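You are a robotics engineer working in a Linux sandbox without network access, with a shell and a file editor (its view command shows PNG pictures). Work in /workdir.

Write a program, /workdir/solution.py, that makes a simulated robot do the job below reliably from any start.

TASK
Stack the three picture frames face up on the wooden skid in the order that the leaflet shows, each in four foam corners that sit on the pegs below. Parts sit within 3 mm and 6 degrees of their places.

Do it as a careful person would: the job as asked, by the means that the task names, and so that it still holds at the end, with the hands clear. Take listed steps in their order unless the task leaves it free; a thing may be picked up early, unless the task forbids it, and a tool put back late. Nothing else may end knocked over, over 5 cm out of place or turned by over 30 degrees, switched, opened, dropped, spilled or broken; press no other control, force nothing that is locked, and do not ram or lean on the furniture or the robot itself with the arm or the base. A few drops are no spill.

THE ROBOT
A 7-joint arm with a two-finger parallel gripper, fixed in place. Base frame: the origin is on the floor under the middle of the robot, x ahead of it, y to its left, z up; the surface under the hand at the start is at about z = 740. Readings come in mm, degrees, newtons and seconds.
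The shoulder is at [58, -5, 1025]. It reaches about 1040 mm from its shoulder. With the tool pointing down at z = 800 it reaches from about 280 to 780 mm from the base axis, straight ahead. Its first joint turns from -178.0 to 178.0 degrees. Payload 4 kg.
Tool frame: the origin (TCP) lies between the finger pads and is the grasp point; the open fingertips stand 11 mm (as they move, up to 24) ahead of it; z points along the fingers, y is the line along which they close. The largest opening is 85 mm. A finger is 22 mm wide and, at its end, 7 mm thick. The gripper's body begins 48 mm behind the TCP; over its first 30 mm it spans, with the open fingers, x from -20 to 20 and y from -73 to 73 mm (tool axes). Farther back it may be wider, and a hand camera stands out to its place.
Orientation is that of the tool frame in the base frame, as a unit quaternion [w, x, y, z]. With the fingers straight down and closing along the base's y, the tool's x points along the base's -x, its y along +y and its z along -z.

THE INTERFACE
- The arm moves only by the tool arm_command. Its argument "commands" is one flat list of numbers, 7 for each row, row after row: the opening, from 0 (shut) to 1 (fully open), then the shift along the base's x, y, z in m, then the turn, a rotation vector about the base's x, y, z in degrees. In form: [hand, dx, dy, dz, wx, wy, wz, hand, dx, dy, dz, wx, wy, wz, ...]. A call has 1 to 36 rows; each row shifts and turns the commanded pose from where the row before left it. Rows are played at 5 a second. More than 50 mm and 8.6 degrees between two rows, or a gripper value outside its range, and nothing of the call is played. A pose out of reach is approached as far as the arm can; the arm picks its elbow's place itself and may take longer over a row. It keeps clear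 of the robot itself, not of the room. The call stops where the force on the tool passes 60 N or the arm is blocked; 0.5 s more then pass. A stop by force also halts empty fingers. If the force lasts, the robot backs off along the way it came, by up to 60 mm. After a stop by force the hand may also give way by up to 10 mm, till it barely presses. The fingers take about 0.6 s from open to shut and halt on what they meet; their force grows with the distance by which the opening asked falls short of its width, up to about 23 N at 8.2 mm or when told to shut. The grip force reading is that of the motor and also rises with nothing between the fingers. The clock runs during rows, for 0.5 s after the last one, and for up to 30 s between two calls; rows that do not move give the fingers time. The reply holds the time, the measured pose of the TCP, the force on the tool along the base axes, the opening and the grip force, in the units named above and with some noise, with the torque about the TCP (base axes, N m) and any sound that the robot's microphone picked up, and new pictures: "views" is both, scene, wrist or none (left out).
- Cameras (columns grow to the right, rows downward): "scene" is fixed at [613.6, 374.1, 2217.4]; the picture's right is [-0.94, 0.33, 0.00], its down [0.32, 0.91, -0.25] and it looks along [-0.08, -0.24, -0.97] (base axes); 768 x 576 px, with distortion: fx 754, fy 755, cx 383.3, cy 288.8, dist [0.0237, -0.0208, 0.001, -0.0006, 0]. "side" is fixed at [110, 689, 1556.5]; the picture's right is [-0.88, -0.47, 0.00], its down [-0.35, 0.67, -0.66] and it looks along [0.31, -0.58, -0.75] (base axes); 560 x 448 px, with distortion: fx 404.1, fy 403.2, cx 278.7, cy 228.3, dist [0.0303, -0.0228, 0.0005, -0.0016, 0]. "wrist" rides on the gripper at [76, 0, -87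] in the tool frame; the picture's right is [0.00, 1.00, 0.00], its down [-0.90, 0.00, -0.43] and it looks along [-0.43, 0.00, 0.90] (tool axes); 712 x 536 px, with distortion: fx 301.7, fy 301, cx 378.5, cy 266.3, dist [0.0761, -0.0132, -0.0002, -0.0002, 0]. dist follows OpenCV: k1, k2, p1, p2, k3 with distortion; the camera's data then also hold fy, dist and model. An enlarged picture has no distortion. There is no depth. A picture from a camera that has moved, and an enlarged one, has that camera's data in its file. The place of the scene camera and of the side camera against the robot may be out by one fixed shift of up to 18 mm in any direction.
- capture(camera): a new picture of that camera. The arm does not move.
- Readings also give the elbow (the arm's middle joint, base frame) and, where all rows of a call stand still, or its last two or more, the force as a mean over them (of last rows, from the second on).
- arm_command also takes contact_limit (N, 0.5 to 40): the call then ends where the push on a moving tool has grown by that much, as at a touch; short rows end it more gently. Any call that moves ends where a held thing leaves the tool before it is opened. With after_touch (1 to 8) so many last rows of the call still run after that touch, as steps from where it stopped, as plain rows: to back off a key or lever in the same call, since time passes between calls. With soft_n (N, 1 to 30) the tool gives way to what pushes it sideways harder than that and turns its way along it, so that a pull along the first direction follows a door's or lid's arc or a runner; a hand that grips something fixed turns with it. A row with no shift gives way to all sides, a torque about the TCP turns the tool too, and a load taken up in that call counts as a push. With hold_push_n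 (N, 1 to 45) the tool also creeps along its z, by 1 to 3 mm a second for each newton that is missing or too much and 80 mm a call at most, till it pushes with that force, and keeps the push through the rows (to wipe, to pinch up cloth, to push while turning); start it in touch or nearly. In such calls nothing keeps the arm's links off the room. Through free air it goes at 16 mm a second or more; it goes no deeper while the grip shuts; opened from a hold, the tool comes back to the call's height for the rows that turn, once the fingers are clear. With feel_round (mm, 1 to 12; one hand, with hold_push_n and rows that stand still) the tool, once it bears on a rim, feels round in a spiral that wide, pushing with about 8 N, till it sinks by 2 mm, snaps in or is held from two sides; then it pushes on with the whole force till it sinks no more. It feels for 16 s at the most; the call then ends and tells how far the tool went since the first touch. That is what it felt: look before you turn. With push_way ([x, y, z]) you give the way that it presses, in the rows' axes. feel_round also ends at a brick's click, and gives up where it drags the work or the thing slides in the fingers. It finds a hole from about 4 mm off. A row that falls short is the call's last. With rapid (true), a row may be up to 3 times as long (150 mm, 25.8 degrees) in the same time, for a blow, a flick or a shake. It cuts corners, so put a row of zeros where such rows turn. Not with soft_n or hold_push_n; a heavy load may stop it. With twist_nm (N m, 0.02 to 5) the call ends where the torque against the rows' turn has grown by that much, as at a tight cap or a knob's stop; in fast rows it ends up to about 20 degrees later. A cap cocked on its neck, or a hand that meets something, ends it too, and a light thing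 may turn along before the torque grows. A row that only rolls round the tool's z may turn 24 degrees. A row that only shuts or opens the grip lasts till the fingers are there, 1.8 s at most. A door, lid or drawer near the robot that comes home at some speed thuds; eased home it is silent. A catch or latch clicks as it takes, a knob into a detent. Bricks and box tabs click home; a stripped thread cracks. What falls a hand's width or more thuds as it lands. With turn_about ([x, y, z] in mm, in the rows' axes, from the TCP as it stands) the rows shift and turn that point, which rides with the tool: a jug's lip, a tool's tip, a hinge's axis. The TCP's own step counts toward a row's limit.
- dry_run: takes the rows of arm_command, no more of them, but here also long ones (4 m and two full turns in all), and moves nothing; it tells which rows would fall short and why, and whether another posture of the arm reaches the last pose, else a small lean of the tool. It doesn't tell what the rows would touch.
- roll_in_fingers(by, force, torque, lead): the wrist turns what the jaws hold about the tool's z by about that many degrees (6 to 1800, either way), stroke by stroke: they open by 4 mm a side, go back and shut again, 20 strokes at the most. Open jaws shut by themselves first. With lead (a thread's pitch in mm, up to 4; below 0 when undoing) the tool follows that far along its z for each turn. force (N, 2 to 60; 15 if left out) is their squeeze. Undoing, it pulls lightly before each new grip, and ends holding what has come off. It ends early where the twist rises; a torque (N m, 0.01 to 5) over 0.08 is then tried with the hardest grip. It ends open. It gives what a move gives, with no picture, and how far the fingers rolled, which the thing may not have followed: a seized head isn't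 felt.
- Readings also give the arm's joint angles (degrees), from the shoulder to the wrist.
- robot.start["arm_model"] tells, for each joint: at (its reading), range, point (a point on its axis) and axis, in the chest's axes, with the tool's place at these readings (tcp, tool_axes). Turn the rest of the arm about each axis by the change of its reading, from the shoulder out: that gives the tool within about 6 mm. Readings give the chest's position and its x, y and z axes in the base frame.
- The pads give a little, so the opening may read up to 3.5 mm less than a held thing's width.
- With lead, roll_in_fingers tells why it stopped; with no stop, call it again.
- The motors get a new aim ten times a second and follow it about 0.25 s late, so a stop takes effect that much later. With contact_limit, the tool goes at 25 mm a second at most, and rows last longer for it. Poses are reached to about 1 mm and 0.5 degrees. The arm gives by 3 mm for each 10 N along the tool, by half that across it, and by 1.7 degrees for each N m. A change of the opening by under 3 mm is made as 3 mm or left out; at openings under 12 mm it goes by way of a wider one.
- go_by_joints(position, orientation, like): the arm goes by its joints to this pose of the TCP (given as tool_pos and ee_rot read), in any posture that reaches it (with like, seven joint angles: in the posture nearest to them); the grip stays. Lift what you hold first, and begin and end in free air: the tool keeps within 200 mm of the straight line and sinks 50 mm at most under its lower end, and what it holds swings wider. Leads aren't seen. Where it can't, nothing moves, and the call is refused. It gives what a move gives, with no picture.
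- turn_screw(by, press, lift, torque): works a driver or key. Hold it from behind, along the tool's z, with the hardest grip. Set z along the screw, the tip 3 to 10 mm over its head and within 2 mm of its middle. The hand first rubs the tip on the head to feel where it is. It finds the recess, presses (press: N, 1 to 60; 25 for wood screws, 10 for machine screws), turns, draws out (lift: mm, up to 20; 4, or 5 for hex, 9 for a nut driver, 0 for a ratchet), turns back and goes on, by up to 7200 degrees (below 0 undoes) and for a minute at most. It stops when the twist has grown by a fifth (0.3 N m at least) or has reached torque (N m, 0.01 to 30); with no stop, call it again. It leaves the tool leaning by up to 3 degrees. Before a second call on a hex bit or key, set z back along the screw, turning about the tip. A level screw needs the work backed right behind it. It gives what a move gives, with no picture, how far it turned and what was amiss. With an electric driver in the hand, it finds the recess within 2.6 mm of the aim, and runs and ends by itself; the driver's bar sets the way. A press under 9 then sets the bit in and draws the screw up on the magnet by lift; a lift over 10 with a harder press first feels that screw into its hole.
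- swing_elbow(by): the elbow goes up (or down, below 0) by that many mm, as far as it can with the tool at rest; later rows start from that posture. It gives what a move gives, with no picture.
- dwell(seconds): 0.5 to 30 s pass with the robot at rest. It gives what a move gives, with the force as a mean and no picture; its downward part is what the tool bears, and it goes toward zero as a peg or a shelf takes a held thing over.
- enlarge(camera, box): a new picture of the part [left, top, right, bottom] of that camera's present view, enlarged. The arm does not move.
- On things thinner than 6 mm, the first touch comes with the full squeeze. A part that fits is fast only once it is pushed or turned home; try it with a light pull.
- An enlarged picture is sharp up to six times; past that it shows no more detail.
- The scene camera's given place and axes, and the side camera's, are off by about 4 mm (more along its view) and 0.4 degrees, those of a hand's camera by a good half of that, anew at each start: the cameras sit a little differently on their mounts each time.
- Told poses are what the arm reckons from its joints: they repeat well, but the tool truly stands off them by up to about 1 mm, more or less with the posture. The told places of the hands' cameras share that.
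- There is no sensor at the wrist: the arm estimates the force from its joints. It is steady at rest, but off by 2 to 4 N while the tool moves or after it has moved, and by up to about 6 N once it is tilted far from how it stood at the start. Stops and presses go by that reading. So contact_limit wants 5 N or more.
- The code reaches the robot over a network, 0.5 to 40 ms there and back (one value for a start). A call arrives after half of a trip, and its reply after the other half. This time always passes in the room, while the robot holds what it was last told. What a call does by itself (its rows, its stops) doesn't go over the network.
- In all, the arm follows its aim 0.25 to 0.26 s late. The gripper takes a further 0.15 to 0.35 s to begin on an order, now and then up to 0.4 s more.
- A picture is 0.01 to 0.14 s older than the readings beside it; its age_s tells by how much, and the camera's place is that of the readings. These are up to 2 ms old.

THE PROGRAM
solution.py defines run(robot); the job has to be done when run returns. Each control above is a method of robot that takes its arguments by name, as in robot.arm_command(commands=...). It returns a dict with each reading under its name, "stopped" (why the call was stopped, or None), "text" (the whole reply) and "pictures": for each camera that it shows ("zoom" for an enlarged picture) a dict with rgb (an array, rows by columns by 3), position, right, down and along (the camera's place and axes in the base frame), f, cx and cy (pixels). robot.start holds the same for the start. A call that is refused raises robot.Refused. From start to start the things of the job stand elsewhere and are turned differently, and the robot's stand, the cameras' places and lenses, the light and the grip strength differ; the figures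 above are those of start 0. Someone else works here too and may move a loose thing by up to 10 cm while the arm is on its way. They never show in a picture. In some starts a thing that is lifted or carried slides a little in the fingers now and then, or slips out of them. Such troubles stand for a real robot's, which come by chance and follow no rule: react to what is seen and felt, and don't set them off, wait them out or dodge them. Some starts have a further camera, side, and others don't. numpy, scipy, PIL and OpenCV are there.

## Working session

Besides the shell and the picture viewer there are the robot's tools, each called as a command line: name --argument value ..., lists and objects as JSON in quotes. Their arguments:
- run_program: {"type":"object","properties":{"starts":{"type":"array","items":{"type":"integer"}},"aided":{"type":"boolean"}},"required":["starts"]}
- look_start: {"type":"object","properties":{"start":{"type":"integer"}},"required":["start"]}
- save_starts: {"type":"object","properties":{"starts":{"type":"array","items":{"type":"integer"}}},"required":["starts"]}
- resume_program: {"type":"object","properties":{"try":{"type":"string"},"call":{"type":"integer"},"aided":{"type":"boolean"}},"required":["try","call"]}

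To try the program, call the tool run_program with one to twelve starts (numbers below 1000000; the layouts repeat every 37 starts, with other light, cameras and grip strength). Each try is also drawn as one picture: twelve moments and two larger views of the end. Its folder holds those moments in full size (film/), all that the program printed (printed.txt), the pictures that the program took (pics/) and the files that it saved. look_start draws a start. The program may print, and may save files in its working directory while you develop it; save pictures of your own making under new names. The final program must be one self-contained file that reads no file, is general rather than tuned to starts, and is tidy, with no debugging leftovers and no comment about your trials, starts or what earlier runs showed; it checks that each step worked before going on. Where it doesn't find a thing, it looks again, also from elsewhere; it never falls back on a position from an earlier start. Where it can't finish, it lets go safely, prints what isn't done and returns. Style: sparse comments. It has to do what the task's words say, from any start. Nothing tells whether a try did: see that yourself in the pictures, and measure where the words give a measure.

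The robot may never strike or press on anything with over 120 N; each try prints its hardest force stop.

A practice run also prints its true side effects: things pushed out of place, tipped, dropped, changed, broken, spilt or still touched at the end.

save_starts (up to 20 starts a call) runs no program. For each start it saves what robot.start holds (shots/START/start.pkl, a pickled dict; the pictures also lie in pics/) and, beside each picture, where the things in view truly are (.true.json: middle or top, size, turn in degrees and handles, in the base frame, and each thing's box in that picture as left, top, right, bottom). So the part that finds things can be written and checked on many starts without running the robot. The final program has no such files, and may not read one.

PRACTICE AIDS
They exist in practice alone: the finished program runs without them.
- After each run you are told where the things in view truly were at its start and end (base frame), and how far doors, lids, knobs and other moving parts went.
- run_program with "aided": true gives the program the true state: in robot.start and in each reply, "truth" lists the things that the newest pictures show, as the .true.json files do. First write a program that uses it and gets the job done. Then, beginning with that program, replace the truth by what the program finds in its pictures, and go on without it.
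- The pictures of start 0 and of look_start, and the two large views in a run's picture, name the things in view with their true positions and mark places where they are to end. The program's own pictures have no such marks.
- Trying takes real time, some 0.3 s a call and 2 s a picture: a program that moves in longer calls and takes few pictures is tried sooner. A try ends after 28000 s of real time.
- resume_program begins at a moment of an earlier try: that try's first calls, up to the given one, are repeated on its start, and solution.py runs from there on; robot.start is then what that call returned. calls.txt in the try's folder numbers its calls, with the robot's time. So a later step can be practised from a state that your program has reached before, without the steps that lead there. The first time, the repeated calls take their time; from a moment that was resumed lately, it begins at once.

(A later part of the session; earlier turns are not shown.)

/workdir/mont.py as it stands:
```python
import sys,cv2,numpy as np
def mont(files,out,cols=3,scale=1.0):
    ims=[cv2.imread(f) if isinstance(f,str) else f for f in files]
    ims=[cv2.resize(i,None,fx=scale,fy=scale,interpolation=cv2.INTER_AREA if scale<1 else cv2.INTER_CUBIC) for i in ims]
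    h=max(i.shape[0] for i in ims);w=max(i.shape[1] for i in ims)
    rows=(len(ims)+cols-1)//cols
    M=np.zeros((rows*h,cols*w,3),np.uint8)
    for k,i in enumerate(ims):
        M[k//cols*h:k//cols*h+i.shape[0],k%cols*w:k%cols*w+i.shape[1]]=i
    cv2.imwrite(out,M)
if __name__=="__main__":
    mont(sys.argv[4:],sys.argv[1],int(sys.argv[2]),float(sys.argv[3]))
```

```bash
cd /workdir && cat src/d_*.py src/e_*.py src/f_*.py
```

```text
# ---------------------------------------------------------------- finding things

def level_grid(centre, cells, cell):
    steps = np.arange(-cells, cells + 1) * cell
    x, y = np.meshgrid(steps + centre[0], steps + centre[1], indexing="ij")
    return np.stack([x, y, 0 * x], axis=-1)


class EdgePlan:
    """A picture's edges, laid onto level planes round a centre, by height and direction."""

    BINS = 12

    def __init__(self, view, centre, cells, cell):
        self.view, self.cell = view, cell
        self.grid = level_grid(centre, cells, cell)
        self.tones = cv2.GaussianBlur(view.tones, (0, 0), max(0.5, 0.35 * cell / view.pixel_size(centre)))
        self.fields, self.responses = {}, {}

    def field(self, height):
        if height not in self.fields:
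            plan = self.view.sample(self.tones, self.grid + UP * height)
            slope = cv2.Sobel(plan, -1, 0, 1, scale=0.25) + 1j * cv2.Sobel(plan, -1, 1, 0, scale=0.25)
            doubled = (slope * slope).sum(axis=2)
            self.fields[height] = doubled / (np.abs(doubled) + 0.05 ** 2)
        return self.fields[height]

    def response(self, height, direction):
        if (height, direction) not in self.responses:
            aligned = -(self.field(height) * np.exp(-2j * np.pi * direction / self.BINS)).real
            self.responses[height, direction] = (aligned * np.abs(aligned)).astype(np.float32)
        return self.responses[height, direction]


def search(view, shape, guesses, span, cell, count):
    """The best poses among the guesses, each shifted over the table by up to span."""
    centre = apply(guesses[0], shape.middle)
    inner, margin = int(span / cell), int(1.2 * shape.radius / cell) + 2
    plan = EdgePlan(view, centre, inner + margin, cell)
    size = 2 * inner + 1
    some = np.arange(0, len(shape.points), 1 if len(guesses) < 100 else len(shape.points) // 170)
    found = []
    for T in guesses:
        keep = some[~shape.hides(shape.points[some], apply(inverse(T), view.eye))]
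        points, tangents = apply(T, shape.points[keep]), shape.tangents[keep] @ T[:3, :3].T
        rays = (points - view.eye) / (points - view.eye)[:, 2:]
        heights = np.round(points[:, 2] / cell / 1.5) * cell * 1.5
        points += rays * (heights - points[:, 2])[:, None]
        tangents -= rays * tangents[:, 2:]
        directions = np.round(np.arctan2(tangents[:, 1], tangents[:, 0]) / np.pi * plan.BINS) % plan.BINS
        places = (np.round((points - centre)[:, :2] / cell).astype(int) + margin).clip(0, 2 * margin)
        score = np.zeros((size, size), np.float32)
        for (i, j), height, direction, weight in zip(places, heights, directions, shape.weights[keep]):
            score += plan.response(height, direction)[i:i + size, j:j + size] * float(weight)
        score /= shape.weights[keep].sum()
        peaks = np.argwhere(score >= cv2.dilate(score, np.ones((9, 9))))
        for i, j in peaks[np.argsort(-score[tuple(peaks.T)])[:count]]:
            found.append((score[i, j], shifted(T, [(i - inner) * cell, (j - inner) * cell, 0])))
    best = []
    for score, T in sorted(found, key=lambda item: -item[0]):
        steps = [difference(T, other) for _, other in best]
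        if all(norm(step[:3]) > 4 * cell or norm(step[3:]) > 20 for step in steps):
            best.append((score, T))
        if len(best) == count:
            break
    return best


def turned(T, angles, about=(0, 0, 0)):
    """T turned about the vertical through one of its points, once for each angle."""
    pivot = apply(T, about)
    return [pose(rot("z", angle), pivot) @ shifted(T, -pivot) for angle in angles]


def chroma(rgb):
    logs = np.log(np.asarray(rgb, np.float32) + 8)
    return logs[..., 0] - logs[..., 1], logs[..., 2] - logs[..., 1]


def pale_spots(view, centre, span, height):
    """Places of pale patches as wide as a corner, the clearest first."""
    cell = 4.0
    grid = level_grid(centre, int(span / cell), cell) + UP * height
    pale = view.sample(np.log(view.rgb.min(axis=2).astype(np.float32) + 20), grid)
    contrast = cv2.GaussianBlur(pale, (0, 0), 13 / cell) - cv2.GaussianBlur(pale, (0, 0), 26 / cell)
    peaks = (contrast >= cv2.dilate(contrast, np.ones((9, 9)))) & (contrast > 0.06)
    spots = grid[peaks][np.argsort(-contrast[peaks])]
    return spots[view.sees(spots)]


def merit(fit):
    return fit.share * (fit.support - 0.4)


def fits_near(view, shape, guesses, span, cell, others, count=3):
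    """Poses near the guesses that suit the picture, the best first."""
    reaches, slack = (2.5 * cell, 1.5 * cell, 1.5), (15, 15, 15, 12, 12, 12)
    fits = [refine(view, shape, T, reaches, slack, others) for _, T in search(view, shape, guesses, span, cell, count)]
    best = max(fits, key=merit).T
    for axis, angle in itertools.product("xy", (-9, 9)):
        tipped = best @ pose(rot(axis, angle), shape.middle) @ pose(p=-shape.middle)
        fits.append(refine(view, shape, tipped, reaches, slack, others))
    return sorted(fits, key=merit, reverse=True)


def resting(shape, down, place):
    """The shape's pose with its middle over a place and its side that faces down on that level."""
    R = Rotation.align_vectors([-UP], [unit(np.array(down, float))])[0].as_matrix()
    return pose(R, [*(place - R @ shape.middle)[:2], place[2] - (shape.vertices @ R[2]).min()])


def all_directions(count):
    k = np.arange(count) + 0.5
    z, angle = 1 - 2 * k / count, k * np.pi * (3 - np.sqrt(5))
    return np.c_[np.sqrt(1 - z * z) * np.cos(angle), np.sqrt(1 - z * z) * np.sin(angle), z]


def foam_share(view, points):
    pixels = view.sample(view.rgb, points)
    red, blue = chroma(pixels)
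    return np.mean((np.abs(red) < 0.14) & (np.abs(blue) < 0.2) & (pixels.min(axis=1) > 70))


def colour_name(red, blue):
    return "red" if red > 0.35 else "gold" if blue < -0.18 else "black"


def name_by_colour(view, shape, T, others):
    points = apply(T, CORES[shape])
    points = points[view.sees(points, others)]
    if len(points) < len(CORES[shape]) / 5:
        return None
    if shape is CORNER:
        return "corner" if foam_share(view, points) > 0.7 else None
    red, blue = chroma(view.sample(view.rgb, points))
    return colour_name(np.median(red), np.percentile(blue, 25))


def step_patch(T, right, up):
    """Points on the leaflet that cover the frame which a step adds."""
    return apply(T, on_sheet(*np.mgrid[right - 36:right + 36:0.7, up - 12:up + 12:0.7])).reshape(-1, 3)


def ink_colour(view, points):
    if view.sees(points).mean() < 0.95:
        return None
    pixels = view.sample(view.rgb, points).astype(float)
    pixels = pixels[np.argsort(pixels.min(axis=1))]
    ink, paper = pixels[:len(pixels) // 10].mean(axis=0), pixels[-len(pixels) // 4:].mean(axis=0)
    return colour_name(*chroma(220 * ink / paper)) if ink.min() < 0.75 * paper.min() else None


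def fit_mount(views, tools, mount, skid):
    """The camera's pose on the hand, and the skid's, from views of the skid from several sides."""
    told, level = mount, pose(rot("z", heading(skid[:, 0])), [*skid[:2, 3], TABLE + SKID_HEIGHT])
    stiffness = np.diag(1 / np.square([30, 30, 0.3, 0.05, 0.05, 10, 3, 3, 3, 0.3, 0.3, 0.3]))
    cameras = [inverse(tool @ mount) @ view.camera for tool, view in zip(tools, views)]
    for reach in (10, 6, 3, 1.5):
        matches = [EdgeMatch(view, SKID, skid, reach) for view in views]
        for spread in NARROWING * reach:
            normal, pull = stiffness.copy(), stiffness @ np.r_[difference(skid, level), difference(mount, told)]
            for match, tool in zip(matches, tools):
                points, planes, misses, trust = match.pair(skid, spread)
                J = np.c_[pose_slopes(points, planes, skid),
                          -pose_slopes(points, planes, tool @ mount) @ np.kron(np.eye(2), tool[:3, :3])]
                weighted = J.T * trust * match.weights / (2 * max(spread, 0.8)) ** 2
                normal, pull = normal + weighted @ J, pull - weighted @ misses
            step = np.linalg.solve(normal, pull)
            skid, mount = nudged(skid, step[:6]), nudged(mount, step[6:])
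            for view, tool, camera in zip(views, tools, cameras):
                view.camera = tool @ mount @ camera
    return mount, skid, min(match.support(skid) for match in matches)


# ---------------------------------------------------------------- reach and clearance

SHOULDER = np.array([60.0, 0.0, 1025.0])
UPPER_ARM, FOREARM, HAND_LENGTH = 420.8, 314.5, 309.5
JOINT_LOW = np.array([-150, -120, -1, 14, -125, 10, -160])
JOINT_HIGH = np.array([150, 120, 1, 143, 125, 110, 160])
WIDE_OPEN = 85.0


def joints_for(T):
    """Joint angles with the elbow straight up, or None where the pose is out of easy reach."""
    wrist = T[:3, 3] - HAND_LENGTH * T[:3, 2] - SHOULDER
    cosine = (wrist @ wrist - UPPER_ARM ** 2 - FOREARM ** 2) / (2 * UPPER_ARM * FOREARM)
    if abs(cosine) > 1:
        return None
    elbow = np.degrees(np.arccos(cosine))
    bend = heading([UPPER_ARM + FOREARM * cosine, FOREARM * np.sqrt(1 - cosine ** 2)])
    base, shoulder = heading(wrist), heading([wrist[2], norm(wrist[:2])]) - bend
    M = (rot("z", base) @ rot("y", shoulder + elbow)).T @ T[:3, :3] @ rot("z", 180)
    joints = np.array([base, shoulder, 0, elbow, -heading(M[:, 2]), tilt_of(M), -heading([-M[2, 0], M[2, 1]])])
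    return joints if np.all((joints > JOINT_LOW) & (joints < JOINT_HIGH)) else None


def strain(T):
    """A cost that grows as a pose nears the joints' limits."""
    joints = joints_for(T)
    if joints is None:
        return np.inf
    room = np.minimum(joints - JOINT_LOW, JOINT_HIGH - joints)[3:]
    return float(np.square((1 - room / [12, 40, 15, 50]).clip(min=0)).sum())


def forearm_points(T):
    base, shoulder = joints_for(T)[:2]
    elbow = SHOULDER + rot("z", base) @ rot("y", shoulder) @ UP * UPPER_ARM
    return np.linspace(elbow, T[:3, 3] - HAND_LENGTH * T[:3, 2], 10)


def clearance(points, obstacles, horizon=70.0):
    """The least distance of the points from the obstacles, up to the horizon."""
    least = horizon
    for shape, T in obstacles:
        near = points[norm(points - apply(T, shape.middle)) < shape.radius + horizon]
        near = near[near[:, 2] < apply(T, shape.vertices)[:, 2].max() + horizon]
        if len(near):
            least = min(least, shape.distance(apply(inverse(T), near)).min() - shape.berth)
    return least


def to_polar(T):
    """Azimuth, radius, height, roll and lean of a tool pose, about the arm's first axis."""
    offset = T[:3, 3] - SHOULDER
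    R = rot("z", -heading(offset)) @ T[:3, :3]
    lean = unit(np.cross(-UP, R[:, 2])) * lean_of(T)
    return np.r_[heading(offset), norm(offset[:2]), T[2, 3], heading(from_rotvec(-lean) @ R[:, 0]), lean[:2]]


def from_polar(polar):
    azimuth, radius, height, roll, *lean = polar
    R = from_rotvec([*lean, 0]) @ rot("z", roll) @ rot("x", 180)
    return pose(rot("z", azimuth), SHOULDER * [1, 1, 0]) @ pose(R, [radius, 0, height])


def polar_path(stops):
    path = []
    for a, b in zip(stops, stops[1:]):
        sweep = np.radians(b[0] - a[0]) * max(a[1], b[1])
        turn = abs(b[0] - a[0] + b[3] - a[3]) + norm(b[4:] - a[4:])
        count = int(np.ceil(max(norm([sweep, *(b - a)[1:3]]) / 30, turn / 7, abs(b[3] - a[3]) / 8)))
        path += [from_polar(polar) for polar in np.linspace(a, b, count + 1)[1:]]
    return path


def raised(polar, level):
    """The pose lifted to a level, and drawn in as far as that takes."""
    high = polar.copy()
    high[2] = max(polar[2], level)
    while high[2] > polar[2] and high[1] > 550 and strain(from_polar(high)) > 2:
        high[1] -= 15
    return high


def routes(start, goal):
    """Paths that rise, swing round the arm's base and come down; the low ones first."""
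    a, b = to_polar(start), to_polar(goal)
    for level in np.arange(min(a[2], b[2]), 1200, 30.0):
        high_a, high_b = raised(a, level), raised(b, level)
        yield polar_path([a, high_a, high_b, b])
        for radius in (480, 380):
            near_a, near_b = high_a.copy(), high_b.copy()
            near_a[1], near_b[1] = min(a[1], radius + 4 * norm(a[4:])), min(b[1], radius + 4 * norm(b[4:]))
            yield polar_path([a, high_a, near_a, near_b, high_b, b])
        middle = (high_a + high_b) / 2
        middle[1], middle[4:] = 500, 0
        yield polar_path([a, high_a, middle, high_b, b])


def backed(T, by):
    return T @ pose(p=(0, 0, -by))


Grasp = collections.namedtuple("Grasp", "tool width opening soft cost")


def grasps_at(point, closing, width, gaps, cost, soft=False):
    """Tool poses in a part's frame that close on a point, from every side."""
    closing = np.array(closing, float)
    for side, angle, gap in itertools.product((1, -1), range(-180, 180, 5), gaps):
        y, z = side * closing, from_rotvec(closing * angle) @ -UP
        tool = backed(pose(np.c_[np.cross(y, z), y, z], point), finger_reach(width) - 11)
        yield Grasp(tool, width, width + gap, closing * soft, cost + (gaps[0] - gap) / 6)


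def corner_grasps():
    grasps = []
    for order in ([0, 1, 2], [1, 0, 2]):
        for point, closing, width, cost in (((-14, 0, 18), (0, 1, 0), CORNER_WIDTH, 0),
                                            ((-6, 0, 18), (0, 1, 0), CORNER_WIDTH, 1),
                                            ((-16.6, 9, 28), (1, 0, 0), 15.0, 6)):
            grasps += grasps_at(np.array(point)[order], np.array(closing)[order], width, (16, 8), cost, soft=True)
    return grasps


def frame_grasps():
    grasps = []
    for side, height in itertools.product((1, -1), (14.5, 18.5)):
        for along in (0, -22, 22, -42, 42):
            grasps += grasps_at((along, side * 49, height), (0, 1, 0), BAR_WIDTH, (20, 10),
                                abs(along) / 10 + (height - 14.5) / 2)
        grasps += grasps_at((side * 69, 0, height), (1, 0, 0), BAR_WIDTH, (20, 10), 3 + (height - 14.5) / 2)
    return grasps


GRASPS = {CORNER: corner_grasps(), FRAME: frame_grasps()}


# ---------------------------------------------------------------- the robot

class Trouble(Exception):
    """A step did not work."""


class NoWay(Trouble):
    """The hand cannot get to a pose."""


class Arm:
    """The robot's controls, in poses and views."""

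    def __init__(self, robot):
        self.robot = robot
        self.note(robot.start)
        self.asked = WIDE_OPEN
        self.lens = robot.start["pictures"].get("wrist") or robot.capture(camera="wrist")["pictures"]["wrist"]
        self.told_mount = inverse(self.tool) @ told_camera(self.lens)
        self.mount = self.told_mount

    def note(self, reply):
        self.tool = pose(Rotation.from_quat(np.roll(reply["ee_rot"], -1)).as_matrix(), reply["tool_pos"])
        self.opening, self.joints = reply["opening"], np.array(reply["joint angles"])
        return reply["stopped"]

    def play(self, steps, **options):
        rows = [[self.asked / WIDE_OPEN, *step[:3] / 1000, *step[3:]] for step in steps]
        for first in range(0, len(rows), 36):
            commands = [float(value) for row in rows[first:first + 36] for value in row]
            stopped = self.note(self.robot.arm_command(commands=commands, **options))
            if stopped:
                return stopped
        return None

    def follow(self, path, pace=35.0, **options):
        """Moves through the poses; returns why it was stopped, if it was."""
        steps = []
        for a, b in zip([self.tool, *path], path):
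            step = difference(a, b)
            count = int(max(norm(step[:3]) / pace, norm(step[3:]) / 8)) + 1
            steps += [step / count] * count
        return self.play(steps + [np.zeros(6)], **options)

    def settle(self, goal, within=0.55):
        """Works off what a move has left over."""
        for _ in range(2):
            step = difference(self.tool, goal)
            if norm(step[:2]) < within and abs(step[2]) < 1.5 and norm(step[3:]) < 0.6:
                return
            self.follow([goal])

    def set_opening(self, opening):
        if opening != self.asked:
            self.asked = opening
            self.play([np.zeros(6)] * 4)

    def go_by_joints(self, goal):
        joints = joints_for(goal)
        if joints is None:
            return False
        orientation = np.roll(Rotation.from_matrix(goal[:3, :3]).as_quat(), 1)
        try:
            return not self.note(self.robot.go_by_joints(position=goal[:3, 3].tolist(),
                                                         orientation=orientation.tolist(), like=joints.tolist()))
        except self.robot.Refused:
            return False

    def is_at(self, goal):
        step = difference(self.tool, goal)
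        return norm(step[:3]) < 5 and norm(step[3:]) < 3

    def view_of(self, picture):
        camera = self.tool @ self.mount @ inverse(self.tool @ self.told_mount) @ told_camera(picture)
        return View(picture, camera, [(hand_shape(round(self.opening)), self.tool)])

    def look(self):
        return self.view_of(self.robot.capture(camera="wrist")["pictures"]["wrist"])

    def zoom(self, points):
        """An enlarged view round the points."""
        wide = View(self.lens, self.tool @ self.mount)
        pixels, size = wide.project(points), np.array([wide.width, wide.height])
        low, high = pixels.min(axis=0).clip(0, size), pixels.max(axis=0).clip(0, size)
        half = size / 2 * np.clip(((high - low + 24) / size).max(), 0.2, 1)
        middle = ((low + high) / 2).clip(half, size - half)
        bounds = [int(value) for value in (*(middle - half), *(middle + half))]
        return self.view_of(self.robot.enlarge(camera="wrist", box=bounds)["pictures"]["zoom"])

    def viewpoint(self, target, eye, side):
        """The tool pose that shows the target clear of the fingers, with the camera on the given side."""
        sight = unit(target - eye)
        across = unit(np.cross(sight, rot("z", side)[:, 0]))
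        R = np.c_[np.cross(across, sight), across, sight] @ rot("y", 10)
        return pose(R, eye - R @ self.mount[:3, 3])
```

```bash
cd /workdir && cat src/g_*.py
```

```text
# ---------------------------------------------------------------- the table and what is on it

class Thing:
    def __init__(self, shape, T, name):
        self.shape, self.T, self.name = shape, T, name
        self.failed_grips = []

    @property
    def centre(self):
        return apply(self.T, self.shape.middle)

    @property
    def bounds(self):
        return apply(self.T, self.shape.vertices)

    @property
    def posed(self):
        return self.shape, self.T


def bearing(point):
    return heading(point - SHOULDER)


def at_bearing(azimuth, radius, height):
    return SHOULDER * [1, 1, 0] + rot("z", azimuth) @ [radius, 0, height]


def within_reach(point):
    return 170 < norm((point - SHOULDER)[:2]) < 1000


def padded(points, by):
    return (points[:, None] + box((-by, by), (-by, by), [0])).reshape(-1, 3)


def eyes_over(point, height, offsets):
    """Camera places over a point, shifted outward and to the left as seen from the robot."""
    return [[*point[:2], height] + rot("z", bearing(point)) @ [*offset, 0] for offset in offsets]


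def gap_between(shape, A, B):
    return norm(apply(A, shape.vertices) - apply(B, shape.vertices)).max()


class Bench:
    """Knows where the things are and moves the hand among them."""

    def __init__(self, arm):
        self.arm = arm
        self.loose, self.placed, self.ground = [], [], []
        self.stack = self.leaflet = None
        self.held = self.in_hand = self.grasp = None
        self.last_place = arm.tool[:3, 3]

    def obstacles(self, *without):
        things = [thing for thing in (*self.loose, self.stack, self.leaflet) if thing and thing not in without]
        return [thing.posed for thing in things] + [(COLUMN, pose(p=SHOULDER))]

    def screens(self, *without):
        """What may hide a thing from the camera."""
        return self.obstacles(*without) + ([(self.held.shape, self.arm.tool @ self.in_hand)] if self.held else [])

    def named(self, name):
        return [thing for thing in self.loose if thing.name == name]

    def missing(self):
        known = [thing.name for thing in (*self.loose, *self.placed, self.stack, self.held) if thing]
        return collections.Counter(["skid", *COLOURS, *["corner"] * 12]) - collections.Counter(known)

    def set_placed(self, parts):
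        """The parts' poses are in the skid's frame."""
        self.placed = parts
        self.stack.shape = Shape()
        for shape, T in [(SKID, pose()), *(part.posed for part in parts)]:
            self.stack.shape.add_shape(shape, T)

    def loosen(self, first):
        """From this one on, the placed parts count as loose again."""
        self.loose += [Thing(part.shape, self.stack.T @ part.T, part.name) for part in self.placed[first:]]
        self.set_placed(self.placed[:first])

    def is_on_stack(self, thing):
        x, y, z = apply(inverse(self.stack.T) @ thing.T, thing.shape.points).T
        return bool(np.any((np.abs(x) < 98) & (np.abs(y) < 78) & (z > 0)))

    def room(self, tool, points, obstacles):
        if joints_for(tool) is None:
            return -np.inf
        return min(clearance(apply(tool, points), obstacles), clearance(forearm_points(tool), obstacles) - 50)

    def load_points(self):
        points = hand_shape(round(self.arm.opening)).points
        return np.vstack([points, apply(self.in_hand, self.held.shape.points[::3])]) if self.held else points

    def route(self, goal):
        points, obstacles = self.load_points(), self.obstacles()
        ends = [(tool, clearance(apply(tool, points), obstacles) - 1.5) for tool in (self.arm.tool, goal)]
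        lowest = min(TABLE + 55, *(apply(tool, points)[:, 2].min() - 3 for tool, _ in ends))

        def is_safe(tool):
            margin = min(15, *(room + 0.1 * max(0, norm((tool - end)[:2, 3]) - 30) for end, room in ends))
            return apply(tool, points)[:, 2].min() >= lowest and self.room(tool, points, obstacles) >= margin

        for path in routes(self.arm.tool, goal):
            if all(joints_for(tool) is not None for tool in path[1:]) and all(map(is_safe, path[1:])):
                return path
        raise NoWay("there is no clear way")

    def move(self, path, **options):
        stopped = self.arm.follow(path, **options)
        self.check_hold(stopped)
        return stopped

    def check_hold(self, stopped=None):
        if self.held and (self.arm.opening < self.grasp.width - 8 or "left the tool" in str(stopped)):
            part, self.held = self.held, None
            raise Trouble(f"the {title(part.name)} slipped out of the fingers")

    def rise(self, by):
        self.move([from_polar(raised(to_polar(self.arm.tool), self.arm.tool[2, 3] + by))])

    def travel(self, goal):
        for _ in range(3):
            if self.move(self.route(goal)):
                raise Trouble("the arm was stopped on its way")
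            self.mind_elbow(not self.arm.is_at(goal))
            if self.arm.is_at(goal):
                return
        raise NoWay("the arm did not arrive")

    def mind_elbow(self, stuck):
        """Brings an elbow that has drifted aside back up; the hand dips meanwhile."""
        drift = abs(self.arm.joints[2])
        if stuck or drift > 22:
            dip = min(8 + 0.012 * drift ** 2, 65)
            spare = min(self.room(self.arm.tool, self.load_points(), self.obstacles()),
                        apply(self.arm.tool, self.load_points())[:, 2].min() - TABLE - BOARD)
            if spare < dip and (stuck or drift > 45):
                self.rise(dip)
            elif spare < dip:
                return
            self.arm.go_by_joints(self.arm.tool)
            self.check_hold()

    def look_from(self, target, eyes, rolls=(90, -90, 45, -45, 0, 130, -130)):
        """Goes to the first viewpoint that can be reached."""
        for eye, roll in itertools.product(eyes, rolls):
            tool = self.arm.viewpoint(target, eye, bearing(eye) + roll)
            if self.room(tool, self.load_points(), self.obstacles()) > 15:
                with contextlib.suppress(NoWay):
                    self.travel(tool)
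                    return True
        return False


class Lookout(Bench):
    """Finds and measures the things with the hand's camera."""

    def shows(self, view, thing):
        others = self.screens(thing, self.stack, *self.loose) if thing is self.stack else self.screens(thing)
        return view.sees(padded(thing.centre[None], 0.5 * thing.shape.radius), others).all()

    def is_gone(self, view, thing):
        return self.shows(view, thing) and search(view, thing.shape, [thing.T], 10, 2.0, 1)[0][0] < 0.22

    def scan(self, thorough=False):
        """Brings the list of things up to date from where the camera is."""
        view = self.arm.look()
        self.loose = [thing for thing in self.loose if not self.is_gone(view, thing)]
        span = min(view.eye[2] - TABLE, 420)
        if not self.stack:
            self.find_skid(view, span)
        elif self.is_gone(view, self.stack):
            self.follow_stack(view)
        self.find_frames(view, span)
        spots = [spot for spot in pale_spots(view, view.eye, 1.3 * span, TABLE + 23)
                 if self.is_unexplained(view, spot) and not self.find_corner(view, spot)]
        if thorough:
            self.find_tumbled(view, spots)

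    def admit(self, view, shape, fit, least):
        """Lists a part if its edges, colour and place all agree."""
        name = name_by_colour(view, shape, fit.T, self.screens())
        if not name or fit.support < least or fit.share < 0.25:
            return False
        former = [] if shape is CORNER else self.named(name)
        points = apply(fit.T, shape.points)
        if (not (shape is CORNER or former or name in self.missing()) or points[:, 2].min() < TABLE - 10
                or clearance(points, self.obstacles(self.leaflet, *former)) < -5):
            return False
        self.loose = [thing for thing in self.loose if thing not in former] + [Thing(shape, fit.T, name)]
        self.ground += list(points[::40, :2]) if shape is FRAME else [apply(fit.T, shape.middle)[:2]]
        return True

    def wide_search(self, view, shape, height, span, least):
        guesses = turned(pose(p=[*view.eye[:2], height]), range(0, 180, 3))
        for score, T in search(view, shape, guesses, span, 3.0, 4):
            if score > least and within_reach(T[:3, 3]):
                yield refine(view, shape, T, (8, 4, 2), (10, 10, 3, 2, 2, 5))

    def find_skid(self, view, span):
        for rough in self.wide_search(view, SKID, TABLE + SKID_HEIGHT, span, 0.5):
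            close = self.arm.zoom(padded(apply(rough.T, SKID.vertices), 10))
            fit = refine(close, SKID, rough.T, (8, 4, 2, 1.5), (10, 10, 4, 1, 1, 5))
            if fit.support > 0.55 and fit.share > 0.6:
                self.stack = Thing(SKID, fit.T, "skid")
                self.ground += list(self.stack.bounds[:8, :2])
                return

    def follow_stack(self, view):
        """Finds the stack near its last place."""
        shape, screens = self.stack.shape, self.screens(self.stack)
        found = search(view, shape, turned(self.stack.T, range(-90, 90, 3)), 130, 3.0, 3)
        fit = max((refine(view, shape, T, (8, 4, 2, 1.5), (10, 10, 1, 0.2, 0.2, 5), screens)
                   for T in [self.stack.T, *(T for _, T in found)]), key=merit)
        if fit.support > 0.45:
            self.stack.T = fit.T
        return fit.support > 0.45

    def find_frames(self, view, span):
        for fit in self.wide_search(view, FRAME, TABLE + BOARD, span, 0.62):
            if all(norm((fit.T - thing.T)[:2, 3]) > 15 for thing in self.loose if thing.shape is FRAME):
                self.admit(view, FRAME, fit, 0.35)

    def is_unexplained(self, view, spot):
        return (within_reach(spot) and view.sees(spot[None], self.screens())[0]
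                and all(norm((thing.centre - spot)[:2]) > 32 for thing in self.named("corner"))
                and foam_share(view, padded(spot[None], 5)) > 0.4)

    def find_corner(self, view, spot):
        guesses = turned(pose(p=[*spot[:2], TABLE + BOARD / 2]), range(0, 360, 10))
        score, T = search(view, CORNER, guesses, 26, 2.0, 1)[0]
        if score < 0.36:
            return False
        close = self.arm.zoom(padded(apply(T, CORNER.vertices), 15))
        fit = fits_near(close, CORNER, turned(T, range(0, 360, 10)), 10, 1.5, self.screens())[0]
        return self.admit(close, CORNER, fit, 0.62)

    def find_tumbled(self, view, spots):
        """Searches for missing parts that lie any way up, on the table or on the stack."""
        middle = view.eye + view.camera[:3, 2] * (TABLE - view.eye[2]) / view.camera[2, 2]
        table = [TABLE + BOARD / 2]
        regions = [(CORNER, spot, 26, table) for spot in spots[:4]] + [(FRAME, middle, 200, table)]
        if self.stack and self.shows(view, self.stack):
            levels = self.stack.T[2, 3] + CORNER_HEIGHT * np.arange(2 + (len(self.placed) - 1) // 5)
            regions += [(shape, self.stack.centre, 110, levels) for shape in (CORNER, FRAME)]
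        for slanting, (shape, centre, span, levels) in itertools.product((False, True), regions):
            if set(self.missing()) & set(["corner"] if shape is CORNER else COLOURS):
                self.inspect(shape, centre, span, levels, slanting)

    def inspect(self, shape, centre, span, levels, slanting):
        places = np.array([[*centre[:2], level] for level in levels])
        view = self.arm.zoom(padded(places + 20 * UP, span + shape.radius))
        cell, step, slants = (2.0, 12, 110) if shape is CORNER else (4.0, 6, 160)
        downs = all_directions(slants) if slanting else [down for down, _ in RESTS[shape]]
        guesses = [T for place, down in itertools.product(places, downs)
                   for T in turned(resting(shape, down, place), range(0, 360, step), shape.middle)]
        fits = fits_near(view, shape, guesses, span, cell, self.screens(), 12)
        return any(self.admit(view, shape, fit, 0.6) for fit in fits)

    def survey(self):
        """Sweeps over the table, again and from other places, till nothing is missing."""
        for sweep, (radius, height, rolls) in enumerate(((480, 1150, (90, 60)), (600, 1150, (-90, -60)),
                                                         (380, 1150, (60, 90)), (680, 1130, (0, 30)))):
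            bearings = list(np.arange(-120, 121, 24) + 8 * sweep)
            while self.missing():
                here = bearing(self.arm.tool[:3, 3])
                known = [bearing(point) for point in np.c_[self.ground, np.zeros(len(self.ground))]] or [here]
                beyond = 24 + 10 * sweep
                ahead = [a for a in bearings if min(known) - beyond <= a <= max(known) + beyond]
                if not ahead:
                    break
                azimuth = min(ahead, key=lambda a: abs(a - here) + abs(a - np.median(known)) / 2)
                bearings.remove(azimuth)
                eye = at_bearing(azimuth, radius, height)
                if self.look_from(at_bearing(azimuth, radius + 40 * sweep, TABLE), [eye], rolls):
                    self.scan(thorough=sweep > 0)

    def look_around(self, place):
        """Searches for what is missing, first round a place and then everywhere."""
        target = np.array([*place[:2], TABLE + 30])
        for index, eye in enumerate(eyes_over(place, 1110, ((0, 0), (-110, 0), (0, 130), (0, -130), (90, 0)))):
            side = 1 if index % 2 == 0 else -1
            if self.missing() and self.look_from(target, [eye], side * np.array([90, 45, -90, -45, 0])):
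                self.scan(thorough=True)
        self.survey()

    def find_stack(self):
        """Measures the stack from above, even if it has been moved."""
        centre = self.stack.centre
        for eye in eyes_over(centre, centre[2] + 330, ((0, 0), (-70, 0), (-40, 90), (-40, -90))):
            if self.look_from(centre, [eye]) and self.follow_stack(self.arm.look()):
                return
        raise Trouble("the skid cannot be found")

    def check_stack(self):
        """Whether all placed parts that show from above are still in their places."""
        self.find_stack()
        view = self.arm.zoom(padded(self.stack.bounds, 10))
        seats = [(part.shape, self.stack.T @ part.T) for part in self.placed]
        for index, (shape, seat) in enumerate(seats):
            others = self.screens(self.stack) + seats[:index] + seats[index + 1:]
            fit = refine(view, shape, seat, (4, 2, 1.5), (3, 3, 1.5, 2, 2, 4), others)
            if fit.share > 0.3 and (fit.support < 0.4 or gap_between(shape, fit.T, seat) > 4.5):
                self.loosen(index + 1)
                self.set_placed(self.placed[:index])
                return False
        return True

    def calibrate(self):
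        """Finds how the camera really sits on the hand."""
        views, tools = [], []
        centre = self.stack.T[:3, 3]
        for roll in (90, 0, -90):
            if self.look_from(centre, eyes_over(centre, centre[2] + 330, ((0, 0), (-60, 0), (-120, 0))), [roll]):
                views.append(self.arm.zoom(padded(self.stack.bounds, 15)))
                tools.append(self.arm.tool)
        if len(views) > 1:
            mount, skid, support = fit_mount(views, tools, self.arm.mount, self.stack.T)
            if support > 0.55:
                self.arm.mount, self.stack.T = mount, skid
                return True
        return False

    def read_leaflet(self):
        """The frames' colours from the bottom up."""
        behind = bearing(self.stack.T[:3, 3])
        for turn, height in itertools.product((0, 20, -20, 45, -45), (1210, 1270)):
            azimuth = behind + turn
            target = self.leaflet.centre if self.leaflet else at_bearing(azimuth, 760, TABLE + 130)
            if not self.look_from(target, [at_bearing(azimuth, radius, height) for radius in (370, 420)]):
                continue
            view = self.arm.look()
            facing = pose(rot("z", azimuth), at_bearing(azimuth, 700, TABLE))
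            guesses = turned(facing, sorted(np.arange(-50, 51, 2.5), key=abs))
            T = search(view, LEAFLET, guesses, 240, 6.0, 1)[0][1]
            fit = refine(view, LEAFLET, T, (16, 8, 4, 2), (20, 20, 3, 0.5, 1, 5), axes=T[:3, :3])
            if fit.support < 0.6 or fit.share < 0.6:
                continue
            self.leaflet = Thing(LEAFLET, fit.T, "leaflet")
            patches = [step_patch(fit.T, *step) for step in LEAFLET_STEPS]
            close = self.arm.zoom(np.vstack(patches))
            order = [ink_colour(close, patch) for patch in patches]
            if set(order) == set(COLOURS):
                return order
        raise Trouble("the leaflet could not be read")

    def locate(self, thing):
        """Measures a loose part from close by."""
        view = self.arm.zoom(padded(thing.bounds, 15))
        turns = range(0, 360, 10) if thing.shape is CORNER else range(-15, 16, 3)
        others = self.screens(thing)
        fit = fits_near(view, thing.shape, turned(thing.T, turns, thing.shape.middle), 16, 2.0, others)[0]
        if fit.support < 0.55 or name_by_colour(view, thing.shape, fit.T, others) != thing.name:
            self.loose.remove(thing)
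            raise Trouble(f"the {title(thing.name)} is not where it was")
        thing.T = fit.T

    def measure_held(self, view):
        """Updates the held part's pose in the hand; returns how far it had slid, or None if it is unclear."""
        shape, tool = self.held.shape, self.arm.tool
        before = tool @ self.in_hand
        options = dict(slack=(6, 2, 6, 4, 8, 4), axes=tool[:3, :3], soft=self.grasp.soft)
        fit = refine(view, shape, before, (4, 2, 1), **options)
        if fit.support < 0.62:
            grip = pose(p=(0, 0, finger_reach(self.grasp.width) - 11))
            slides = [tool @ grip @ pose(rot("y", angle), (x, 0, z)) @ inverse(grip) @ self.in_hand
                      for angle in (0, -12, 12, -25, 25) for x in (0, -7, 7) for z in (0, 7)]
            fit = max((refine(view, shape, T, (5, 3, 1), **options) for T in slides), key=lambda fit: fit.support)
        if fit.support < 0.45:
            return None
        self.in_hand = inverse(tool) @ fit.T
        return gap_between(shape, fit.T, before)

    def measure_stack(self, view):
        fit = refine(view, self.stack.shape, self.stack.T, (5, 2.5, 1.5), (6, 6, 1, 0.2, 0.2, 3),
                     self.screens(self.stack))
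        if fit.support > 0.45:
            self.stack.T = fit.T
        return fit.support > 0.45
```

```bash
cd /workdir && cat src/h_*.py; cat dev.py t11.py lg.sh ed.py
```

```text
# ---------------------------------------------------------------- the job

APPROACH, LIFT, HOVER = 70.0, 60.0, 54.0
TOUCH = 6.0
STEEPEST = 58.0
PATIENCE = 14

Plan = collections.namedtuple("Plan", "grasp tool slot")


def hover_over(seat, in_hand, shape):
    """The tool pose from which one picture shows both the held part and its seat."""
    tool = seat @ inverse(in_hand)
    return shifted(tool, HOVER * UP - (45 if shape is CORNER else 25) * unit(tool[:3, 0] * [1, 1, 0]))


def turns_needed(shape, T):
    return min(RESTS[shape], key=lambda rest: T[2, :3] @ unit(np.array(rest[0], float)))[1]


def next_rest(shape, in_hand, width):
    """The best side on which the hand can set down a part that it holds like this."""
    for down, turns in RESTS[shape]:
        tool = resting(shape, down, np.zeros(3)) @ inverse(in_hand)
        if lean_of(tool) <= STEEPEST and apply(tool, hand_shape(round(width)).points)[:, 2].min() > 0:
            return down, turns, lean_of(tool)
    return None, np.inf, 0


def are_alike(A, B):
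    step = difference(A, B)
    return norm(step[:3]) < 12 and norm(step[3:]) < 25


class Job(Lookout):
    def options(self, thing, slots):
        """Grasps within reach, the best first; a grasp without a slot needs another one after it."""
        found = []
        turns = turns_needed(*thing.posed)
        for grasp in GRASPS[thing.shape]:
            tool = thing.T @ grasp.tool
            if lean_of(tool) > STEEPEST or joints_for(tool) is None:
                continue
            cost = (strain(tool) + strain(backed(tool, APPROACH)) + strain(shifted(tool, LIFT * UP))
                    + grasp.cost + lean_of(tool) / 6 + norm(difference(self.arm.tool, tool)[3:]) / 120
                    + 8 * sum(are_alike(tool, failed) for failed in thing.failed_grips))
            in_hand = inverse(grasp.tool)
            if lean_of(grasp.tool) <= 21:
                for slot in slots:
                    seat = self.stack.T @ slot
                    total = cost + strain(seat @ grasp.tool) + strain(hover_over(seat, in_hand, thing.shape))
                    found.append((total, Plan(grasp, tool, slot)))
            _, after, lean = next_rest(thing.shape, in_hand, grasp.width)
            futile = 0 < turns <= after
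            found.append((cost + 20 + 20 * after + 40 * futile + (lean / 20) ** 2, Plan(grasp, tool, None)))
        return [plan for cost, plan in sorted(found, key=lambda item: item[0]) if cost < np.inf]

    def can_seat(self, part, grasp, in_hand, seat):
        wide, shut = hand_shape(round(grasp.opening)).points, hand_shape(round(grasp.width)).points
        others = self.obstacles(part)
        return (self.room(seat @ inverse(in_hand), wide, others) > 1.5
                and self.room(hover_over(seat, in_hand, part.shape), shut, others) > 8)

    def is_clear(self, thing, plan):
        grasp, tool, slot = plan
        wide, shut = hand_shape(round(grasp.opening)).points, hand_shape(round(grasp.width)).points
        return (apply(tool, shut)[:, 2].min() > thing.bounds[:, 2].min() + 1.5
                and all(self.room(backed(tool, by), wide, self.obstacles()) > 2.5 for by in (0, 25, APPROACH))
                and (slot is None or self.can_seat(thing, grasp, inverse(grasp.tool), self.stack.T @ slot)))

    def plan(self, thing, slots):
        points = apply(thing.T, thing.shape.points)
        if any(clearance(points + up * UP, self.obstacles(thing, self.leaflet)) < -5 for up in (15, 30, 45)):
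            return None
        return next((plan for plan in self.options(thing, slots) if self.is_clear(thing, plan)), None)

    def choose(self, name, slots):
        """The next part to pick up, with its plan; whatever lies loose on the stack comes first."""
        strays = sorted(filter(self.is_on_stack, self.loose), key=lambda thing: -thing.centre[2])
        if [thing.name for thing in strays] not in ([], [name]):
            slots = []
        things = strays or sorted(self.named(name), key=lambda thing: (len(thing.failed_grips),
                                                                       norm(thing.centre - self.last_place)))
        for thing in things:
            plan = self.plan(thing, slots)
            if plan:
                return thing, plan, slots
        if strays and self.placed:
            self.loosen(len(self.placed) - 1)
            return self.choose(name, [])
        self.loose = [thing for thing in self.loose if thing not in things]
        raise Trouble(f"no {title(name)} can be taken")

    def fetch(self, name, slots):
        """Picks up a part; returns the slot that it is held for, if any."""
        thing, plan, slots = self.choose(name, slots)
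        for _ in range(4):
            thing.failed_grips.append(plan.tool)
            self.arm.set_opening(plan.grasp.opening)
            self.travel(backed(plan.tool, APPROACH))
            self.scan()
            if thing not in self.loose:
                raise Trouble(f"the {title(thing.name)} is not where it was")
            self.locate(thing)
            thing.failed_grips.pop()
            plan = self.plan(thing, slots)
            if not plan:
                break
            step = difference(self.arm.tool, backed(plan.tool, APPROACH))
            if norm(step[:3]) < 30 and norm(step[3:]) < 20:
                self.take(thing, plan)
                return plan.slot
        raise Trouble(f"the {title(thing.name)} cannot be taken as it lies")

    def take(self, thing, plan):
        grasp, tool, _ = plan
        self.arm.asked = grasp.opening
        self.move([backed(tool, APPROACH)])
        self.move([tool], pace=5, contact_limit=TOUCH)
        if norm(difference(self.arm.tool, tool)[:3]) < 5:
            self.arm.set_opening(0)
            if -5.5 < self.arm.opening - grasp.width < 3:
                over = self.stack.bounds[:, 2].max() + 20 - thing.bounds[:, 2].min() if self.is_on_stack(thing) else 0
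                self.loose.remove(thing)
                self.held, self.grasp, self.in_hand = thing, grasp, inverse(grasp.tool)
                thing.failed_grips = []
                self.move([shifted(self.arm.tool, max(LIFT, over) * UP)], pace=20)
                return
            self.arm.set_opening(grasp.opening)
        thing.failed_grips.append(tool)
        self.move([backed(self.arm.tool, APPROACH)], pace=20)
        raise Trouble(f"the grip on the {title(thing.name)} failed")

    def held_bounds(self):
        return apply(self.arm.tool @ self.in_hand, self.held.shape.vertices)

    def find_seat(self, slot):
        """Measures the held part and what it is to sit on; returns its pose when seated."""
        shape = self.held.shape
        wide = self.arm.look()
        close = wide if shape is FRAME else self.arm.zoom(
            padded(np.vstack([self.held_bounds(), apply(self.stack.T @ slot, shape.vertices)]), 8))
        if self.measure_held(close) is None:
            raise Trouble(f"the {title(self.held.name)} cannot be made out in the hand")
        if not self.measure_stack(wide):
            return None
        if shape is FRAME:
            return self.stack.T @ slot
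        below, place = (SKID, pose()) if slot[2, 3] == 0 else (CORNER, shifted(slot, -CORNER_HEIGHT * UP))
        fit = refine(close, below, self.stack.T @ place, (2, 1), (1.5, 1.5, 0.7, 0.2, 0.2, 1), self.screens())
        if fit.share > 0.1 and fit.support < 0.4:
            raise Trouble("the corner's seat does not look as it should")
        return fit.T @ inverse(place) @ slot

    def insert(self, slot):
        """Seats the held part; returns the tool pose from which it was lined up, and the seat."""
        for offset in ((0, 0), (0, 0), (0, 0), (-1, 0), (1, 0), (0, 1), (0, -1), (0, 0)):
            if not self.can_seat(self.held, self.grasp, self.in_hand, self.stack.T @ slot):
                break
            hover = hover_over(self.stack.T @ slot, self.in_hand, self.held.shape)
            self.travel(hover)
            seat = self.find_seat(slot)
            if seat is None:
                self.find_stack()
            elif (gap_between(self.held.shape, hover, hover_over(seat, self.in_hand, self.held.shape)) < 15
                  and self.can_seat(self.held, self.grasp, self.in_hand, seat)):
                if self.press_home(shifted(seat, rot("z", heading(hover[:, 0]))[:, :2] @ offset)):
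                    return hover, seat
                self.move([shifted(self.arm.tool, UP * (hover - self.arm.tool)[2, 3])], pace=20)
        raise Trouble(f"the {title(self.held.name)} does not go into its place")

    def press_home(self, seat):
        above = UP * (12 if self.held.shape is CORNER else 28)
        goal = seat @ inverse(self.in_hand)
        self.move([shifted(goal, HOVER * UP)], pace=20)
        if self.move([shifted(goal, above)], pace=5, contact_limit=TOUCH):
            return False
        slid = self.measure_held(self.arm.zoom(padded(self.held_bounds(), 8)))
        if slid is None or slid > 3.5:
            return False
        goal = seat @ inverse(self.in_hand)
        self.arm.settle(shifted(goal, above))
        self.check_hold()
        self.move([shifted(self.arm.tool, -UP * ((self.arm.tool - goal)[2, 3] + 2))], pace=3, contact_limit=TOUCH)
        return (self.arm.tool - goal)[2, 3] < 2.5

    def let_go(self):
        part, self.held = self.held, None
        part.T = self.arm.tool @ self.in_hand
        self.loose.append(part)
        self.arm.set_opening(self.grasp.opening)
        self.move([backed(self.arm.tool, HOVER)], pace=15)
        return part

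    def put(self, slot):
        hover, seat = self.insert(slot)
        part = self.let_go()
        self.move([hover])
        view = self.arm.zoom(padded(apply(seat, part.shape.vertices), 10))
        fit = refine(view, part.shape, seat, (4, 2, 1), (4, 4, 4, 4, 4, 4), self.screens(part), soft=self.grasp.soft)
        self.loose.remove(part)
        if fit.support < 0.5 or norm((fit.T - seat)[:3, 3]) > 2.7 or gap_between(part.shape, fit.T, seat) > 4:
            raise Trouble(f"the {title(part.name)} does not sit in its place")
        self.set_placed([*self.placed, Thing(part.shape, slot, part.name)])

    def free_places(self, radius):
        """Spots on the table with room for a part of that radius, the handiest first."""
        hull = ConvexHull(self.ground).equations
        grid = level_grid(self.stack.centre, 24, 25.0).reshape(-1, 3) + UP * (TABLE + BOARD / 2)
        grid = grid[(grid[:, :2] @ hull[:, :2].T + hull[:, 2]).max(axis=1) < -0.65 * radius]
        obstacles = self.obstacles()
        spare = np.array([clearance(spot[None], obstacles, radius + 60) for spot in grid]) - radius
        cost = norm(grid - self.arm.tool[:3, 3]) + 2 * np.abs(norm((grid - SHOULDER)[:, :2]) - 540) - 6 * spare
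        return grid[spare > -25][np.argsort(cost[spare > -25])]

    def resting_place(self):
        shape = self.held.shape
        down = next_rest(shape, self.in_hand, self.grasp.width)[0] or -(self.arm.tool @ self.in_hand)[2, :3]
        wide = hand_shape(round(self.grasp.opening)).points
        for spot in self.free_places(shape.radius)[:120]:
            tools = [T @ inverse(self.in_hand)
                     for T in turned(resting(shape, down, spot), range(0, 360, 15), shape.middle)]
            costs = [strain(tool) + strain(shifted(tool, LIFT * UP)) + strain(backed(tool, HOVER))
                     + norm(difference(self.arm.tool, tool)[3:]) / 200 for tool in tools]
            for index in np.argsort(costs)[:6]:
                tool = tools[index]
                if (costs[index] < 2.5 and clearance(apply(tool @ self.in_hand, shape.points), self.obstacles()) > 15
                        and all(self.room(backed(tool, by), wide, self.obstacles()) > 10 for by in (0, HOVER))):
                    return tool
        raise Trouble("there is no free place on the table")

    def set_down(self):
        """Puts the held part on a free spot."""
        for _ in range(3):
            tool = self.resting_place()
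            self.travel(shifted(tool, LIFT * UP))
            self.scan()
            slid = self.measure_held(self.arm.zoom(padded(self.held_bounds(), 8))) or 0
            if slid < 4 and all(clearance(apply(tool, self.load_points()), [posed]) > 8 for posed in self.obstacles()):
                break
        self.move([shifted(tool, -8 * UP)], pace=5, contact_limit=TOUCH)
        self.last_place = self.let_go().centre

    def take_stock(self):
        """After a setback: finds what is missing and checks the stack."""
        self.last_place = self.arm.tool[:3, 3]
        self.arm.set_opening(WIDE_OPEN if self.missing() else self.arm.asked)
        self.rise(60)
        self.look_around(self.last_place)
        if not self.check_stack():
            self.look_around(self.stack.centre)

    def prepare(self):
        """Finds all things; returns the steps, each a part's name and the slots that suit it."""
        here = bearing(self.arm.tool[:3, 3])
        self.arm.follow([shifted(self.arm.tool, UP * max(0, 1070 - self.arm.tool[2, 3]))])
        self.arm.go_by_joints(self.arm.viewpoint(at_bearing(here, 480, TABLE), at_bearing(here, 480, 1150), here + 90))
        self.survey()
        if not self.stack:
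            raise Trouble("the skid was not found")
        steps = []
        for level, colour in enumerate(self.read_leaflet()):
            steps += [("corner", [slot]) for slot in corner_slots(level)]
            steps.append((colour, turned(frame_slot(level), (0, 180))))
        for _ in range(3):
            if self.calibrate():
                break
            self.find_stack()
        self.last_place = self.stack.centre
        return steps

    def work(self, steps):
        shaken, furthest, idle = False, 0, 0
        while idle < PATIENCE:
            idle += 1
            try:
                if self.held:
                    self.set_down()
                if shaken:
                    self.take_stock()
                    shaken = False
                if len(self.placed) < len(steps):
                    slot = self.fetch(*steps[len(self.placed)])
                    if slot is not None:
                        self.put(slot)
                        self.last_place = self.stack.centre
                elif self.check_stack():
                    return
                else:
                    raise Trouble("a part has left its place")
            except Trouble as trouble:
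                print(f"Setback: {trouble}.")
                shaken = True
            if len(self.placed) > furthest:
                furthest, idle = len(self.placed), 0
        raise Trouble("there were too many setbacks")

    def stand_down(self):
        """Lets go safely and takes the hand away."""
        if self.held:
            with contextlib.suppress(Trouble):
                self.set_down()
        with contextlib.suppress(Trouble):
            if self.held:
                self.move([shifted(self.arm.tool, UP * (TABLE - self.held_bounds()[:, 2].min()))],
                          pace=5, contact_limit=TOUCH)
                self.let_go()
            self.rise(80)


def run(robot):
    job = Job(Arm(robot))
    try:
        job.work(job.prepare())
        print("Done: the three frames are stacked.")
    except Trouble as trouble:
        job.stand_down()
        left = collections.Counter([*COLOURS, *["corner"] * 12]) - collections.Counter(p.name for p in job.placed)
        print(f"Not done: {trouble}. Not in place:", ", ".join(f"{n} x {title(name)}" for name, n in left.items()))
import pickle,glob,sys,json,time
for f in sorted(glob.glob('/workdir/src/*.py')): exec(compile(open(f).read(),f,'exec'))
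from mont import mont
np.set_printoptions(suppress=True,precision=2,linewidth=200)
def truth(s):
    T={}
    for f in glob.glob(f'/workdir/shots/{s}/pics/*.true.json'):
        for t in json.load(open(f))['things']: T[(t['name'],tuple(t['centre']))]=t
    return list(T.values())
def load(f,op=85):
    p=pickle.load(open(f,'rb')); return View(p,told_camera(p),[(hand_shape(op),pose(p['R'],p['tool_pos']))])
def shape_of(n): return CORNER if n=='corner' else FRAME
def lv(run,n):
    d=pickle.load(open(f'/workdir/runs/{run}/v{n:03d}.pkl','rb')); p=d['pic']; p['rgb']=cv2.imdecode(p['png'],1)
    v=View(p,d['camera'],[(hand_shape(round(d['opening'])),d['tool'])]); v.d=d; v.tool=d['tool']; v.st=d['state']; v.n=n; return v
def bench(v):
    class A: pass
    a=A(); a.tool=v.tool; a.opening=v.d['opening']; a.mount=v.d['mount']; a.look=lambda: v; a.zoom=lambda p: v
    a.viewpoint=lambda *x: Arm.viewpoint(a,*x)
    b=Job(a); st=v.st
    b.loose=[Thing(shape_of(n),T,n) for n,T in st['loose']]
    if st['stack'] is not None: b.stack=Thing(SKID,st['stack'],'skid')
    if st['leaflet'] is not None: b.leaflet=Thing(LEAFLET,st['leaflet'],'leaflet')
    if st['placed']: b.set_placed([Thing(shape_of(n),T,n) for n,T in st['placed']])
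    if st['held']: b.held=Thing(shape_of(st['held']),None,st['held']); b.in_hand=st['in_hand']; b.grasp=Grasp(inverse(b.in_hand),st['width'],st['width']+16,np.round(inverse(b.in_hand)[:3,1])*(st['held']=='corner'),0)
    return b
def dots(im,view,P,col,sc=1,r=1.5):
    for (u,v) in view.project(P): cv2.circle(im,(int(((u+.5)*sc-.5)*16),int(((v+.5)*sc-.5)*16)),int(r*16),col,-1,cv2.LINE_AA,4)
def draw(view,shape,T,others=(),sc=1,im=None,r=1.2):
    if im is None: im=cv2.resize(view.rgb[:,:,::-1],None,fx=sc,fy=sc,interpolation=cv2.INTER_CUBIC)
    m=EdgeMatch(view,shape,T,1.5,others); P,_,_,tr=m.pair(T,.5)
    dots(im,view,P[tr>.3],(255,0,0),sc,r); dots(im,view,P[tr<=.3],(0,0,255),sc,r)
    return im
def show(run,ns,out='/workdir/v/a.png',cols=3,scale=.8,over=True):
    ims=[]
    for n in ns:
        v=lv(run,n); b=bench(v); im=v.rgb[:,:,::-1].copy()
        if over:
            for t in [*b.loose,b.stack]:
                if t: draw(v,t.shape,t.T,b.screens(t),im=im)
            if b.held: draw(v,b.held.shape,v.tool@b.in_hand,im=im)
        cv2.putText(im,f'{n} call {v.d["call"]}',(5,20),0,.7,(255,0,255),2); ims.append(im)
    mont(ims,out,cols,scale)
if __name__=='__main__':
    a=sys.argv[1:]; over='-r' not in a; a=[x for x in a if x!='-r']
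    show(a[0],[int(x) for x in a[1:]],over=over,cols=3 if len(a)-1 not in (2,4) else 2)
from dev import *
v=lv('006_start2',82); b=bench(v); b.loose=[]; b.ground=[(300,-400),(750,-450),(600,400),(330,450),(300,0)]
slot=[corner_slots(2)[0]]
def desc(p): return None if p is None else f"w{p.grasp.width:.0f}/{p.grasp.opening:.0f} lean {lean_of(p.tool):.0f} "+("SLOT" if p.slot is not None else str(next_rest(t.shape,inverse(p.grasp.tool),p.grasp.width)[1:]))
t0=time.time()
for shape in (CORNER,FRAME):
  for down,turns in RESTS[shape]:
    out=[]
    for T in turned(resting(shape,down,np.array([480,-320,740.])),(0,50,100,170,250),shape.middle):
        t=Thing(shape,T,'corner'); b.loose=[t]; out.append(desc(b.plan(t,slot if shape is CORNER else turned(frame_slot(2),(0,180)))))
    print(down,turns,out)
print(time.time()-t0)
for r in (200,230,780,820,860,890,910,930):
    out=[]
    for yaw in range(0,360,15):
        t=Thing(CORNER,pose(rot('z',yaw-40),at_bearing(-40,r,740)),'corner'); b.loose=[t]; p=b.plan(t,slot); out.append('-' if p is None else 'S' if p.slot is not None else f'{lean_of(p.tool):.0f}')
    print(r,*out)
#!/bin/bash
# lg.sh RUN FROMCALL TOCALL : compact log
awk -v a=$2 -v b=$3 '{c=substr($0,2,3)+0; if(c>=a&&c<=b) print}' /workdir/runs/$1/log.txt | sed -E 's/joints allow a turn[^|]*(\| )?//; s/^\[ *([0-9]+) +([0-9.]+) +[0-9]+\]/\1 \2/; s/ +/ /g; s/stopped in row ([0-9]+): the force on the tool changed.*/TOUCH r\1/; s/arm_c/a/' | cut -c1-200
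def sub(f,a,b,n=1):
    f='/workdir/src/'+f; s=open(f).read(); assert s.count(a)==n,(f,a,s.count(a)); open(f,'w').write(s.replace(a,b))
def cut(f,a,b,new=''):
    f='/workdir/src/'+f; s=open(f).read(); assert s.count(a)==1,(f,a,s.count(a)); i=s.index(a); j=s.index(b,i) if b else len(s); open(f,'w').write(s[:i]+new+s[j:])
```

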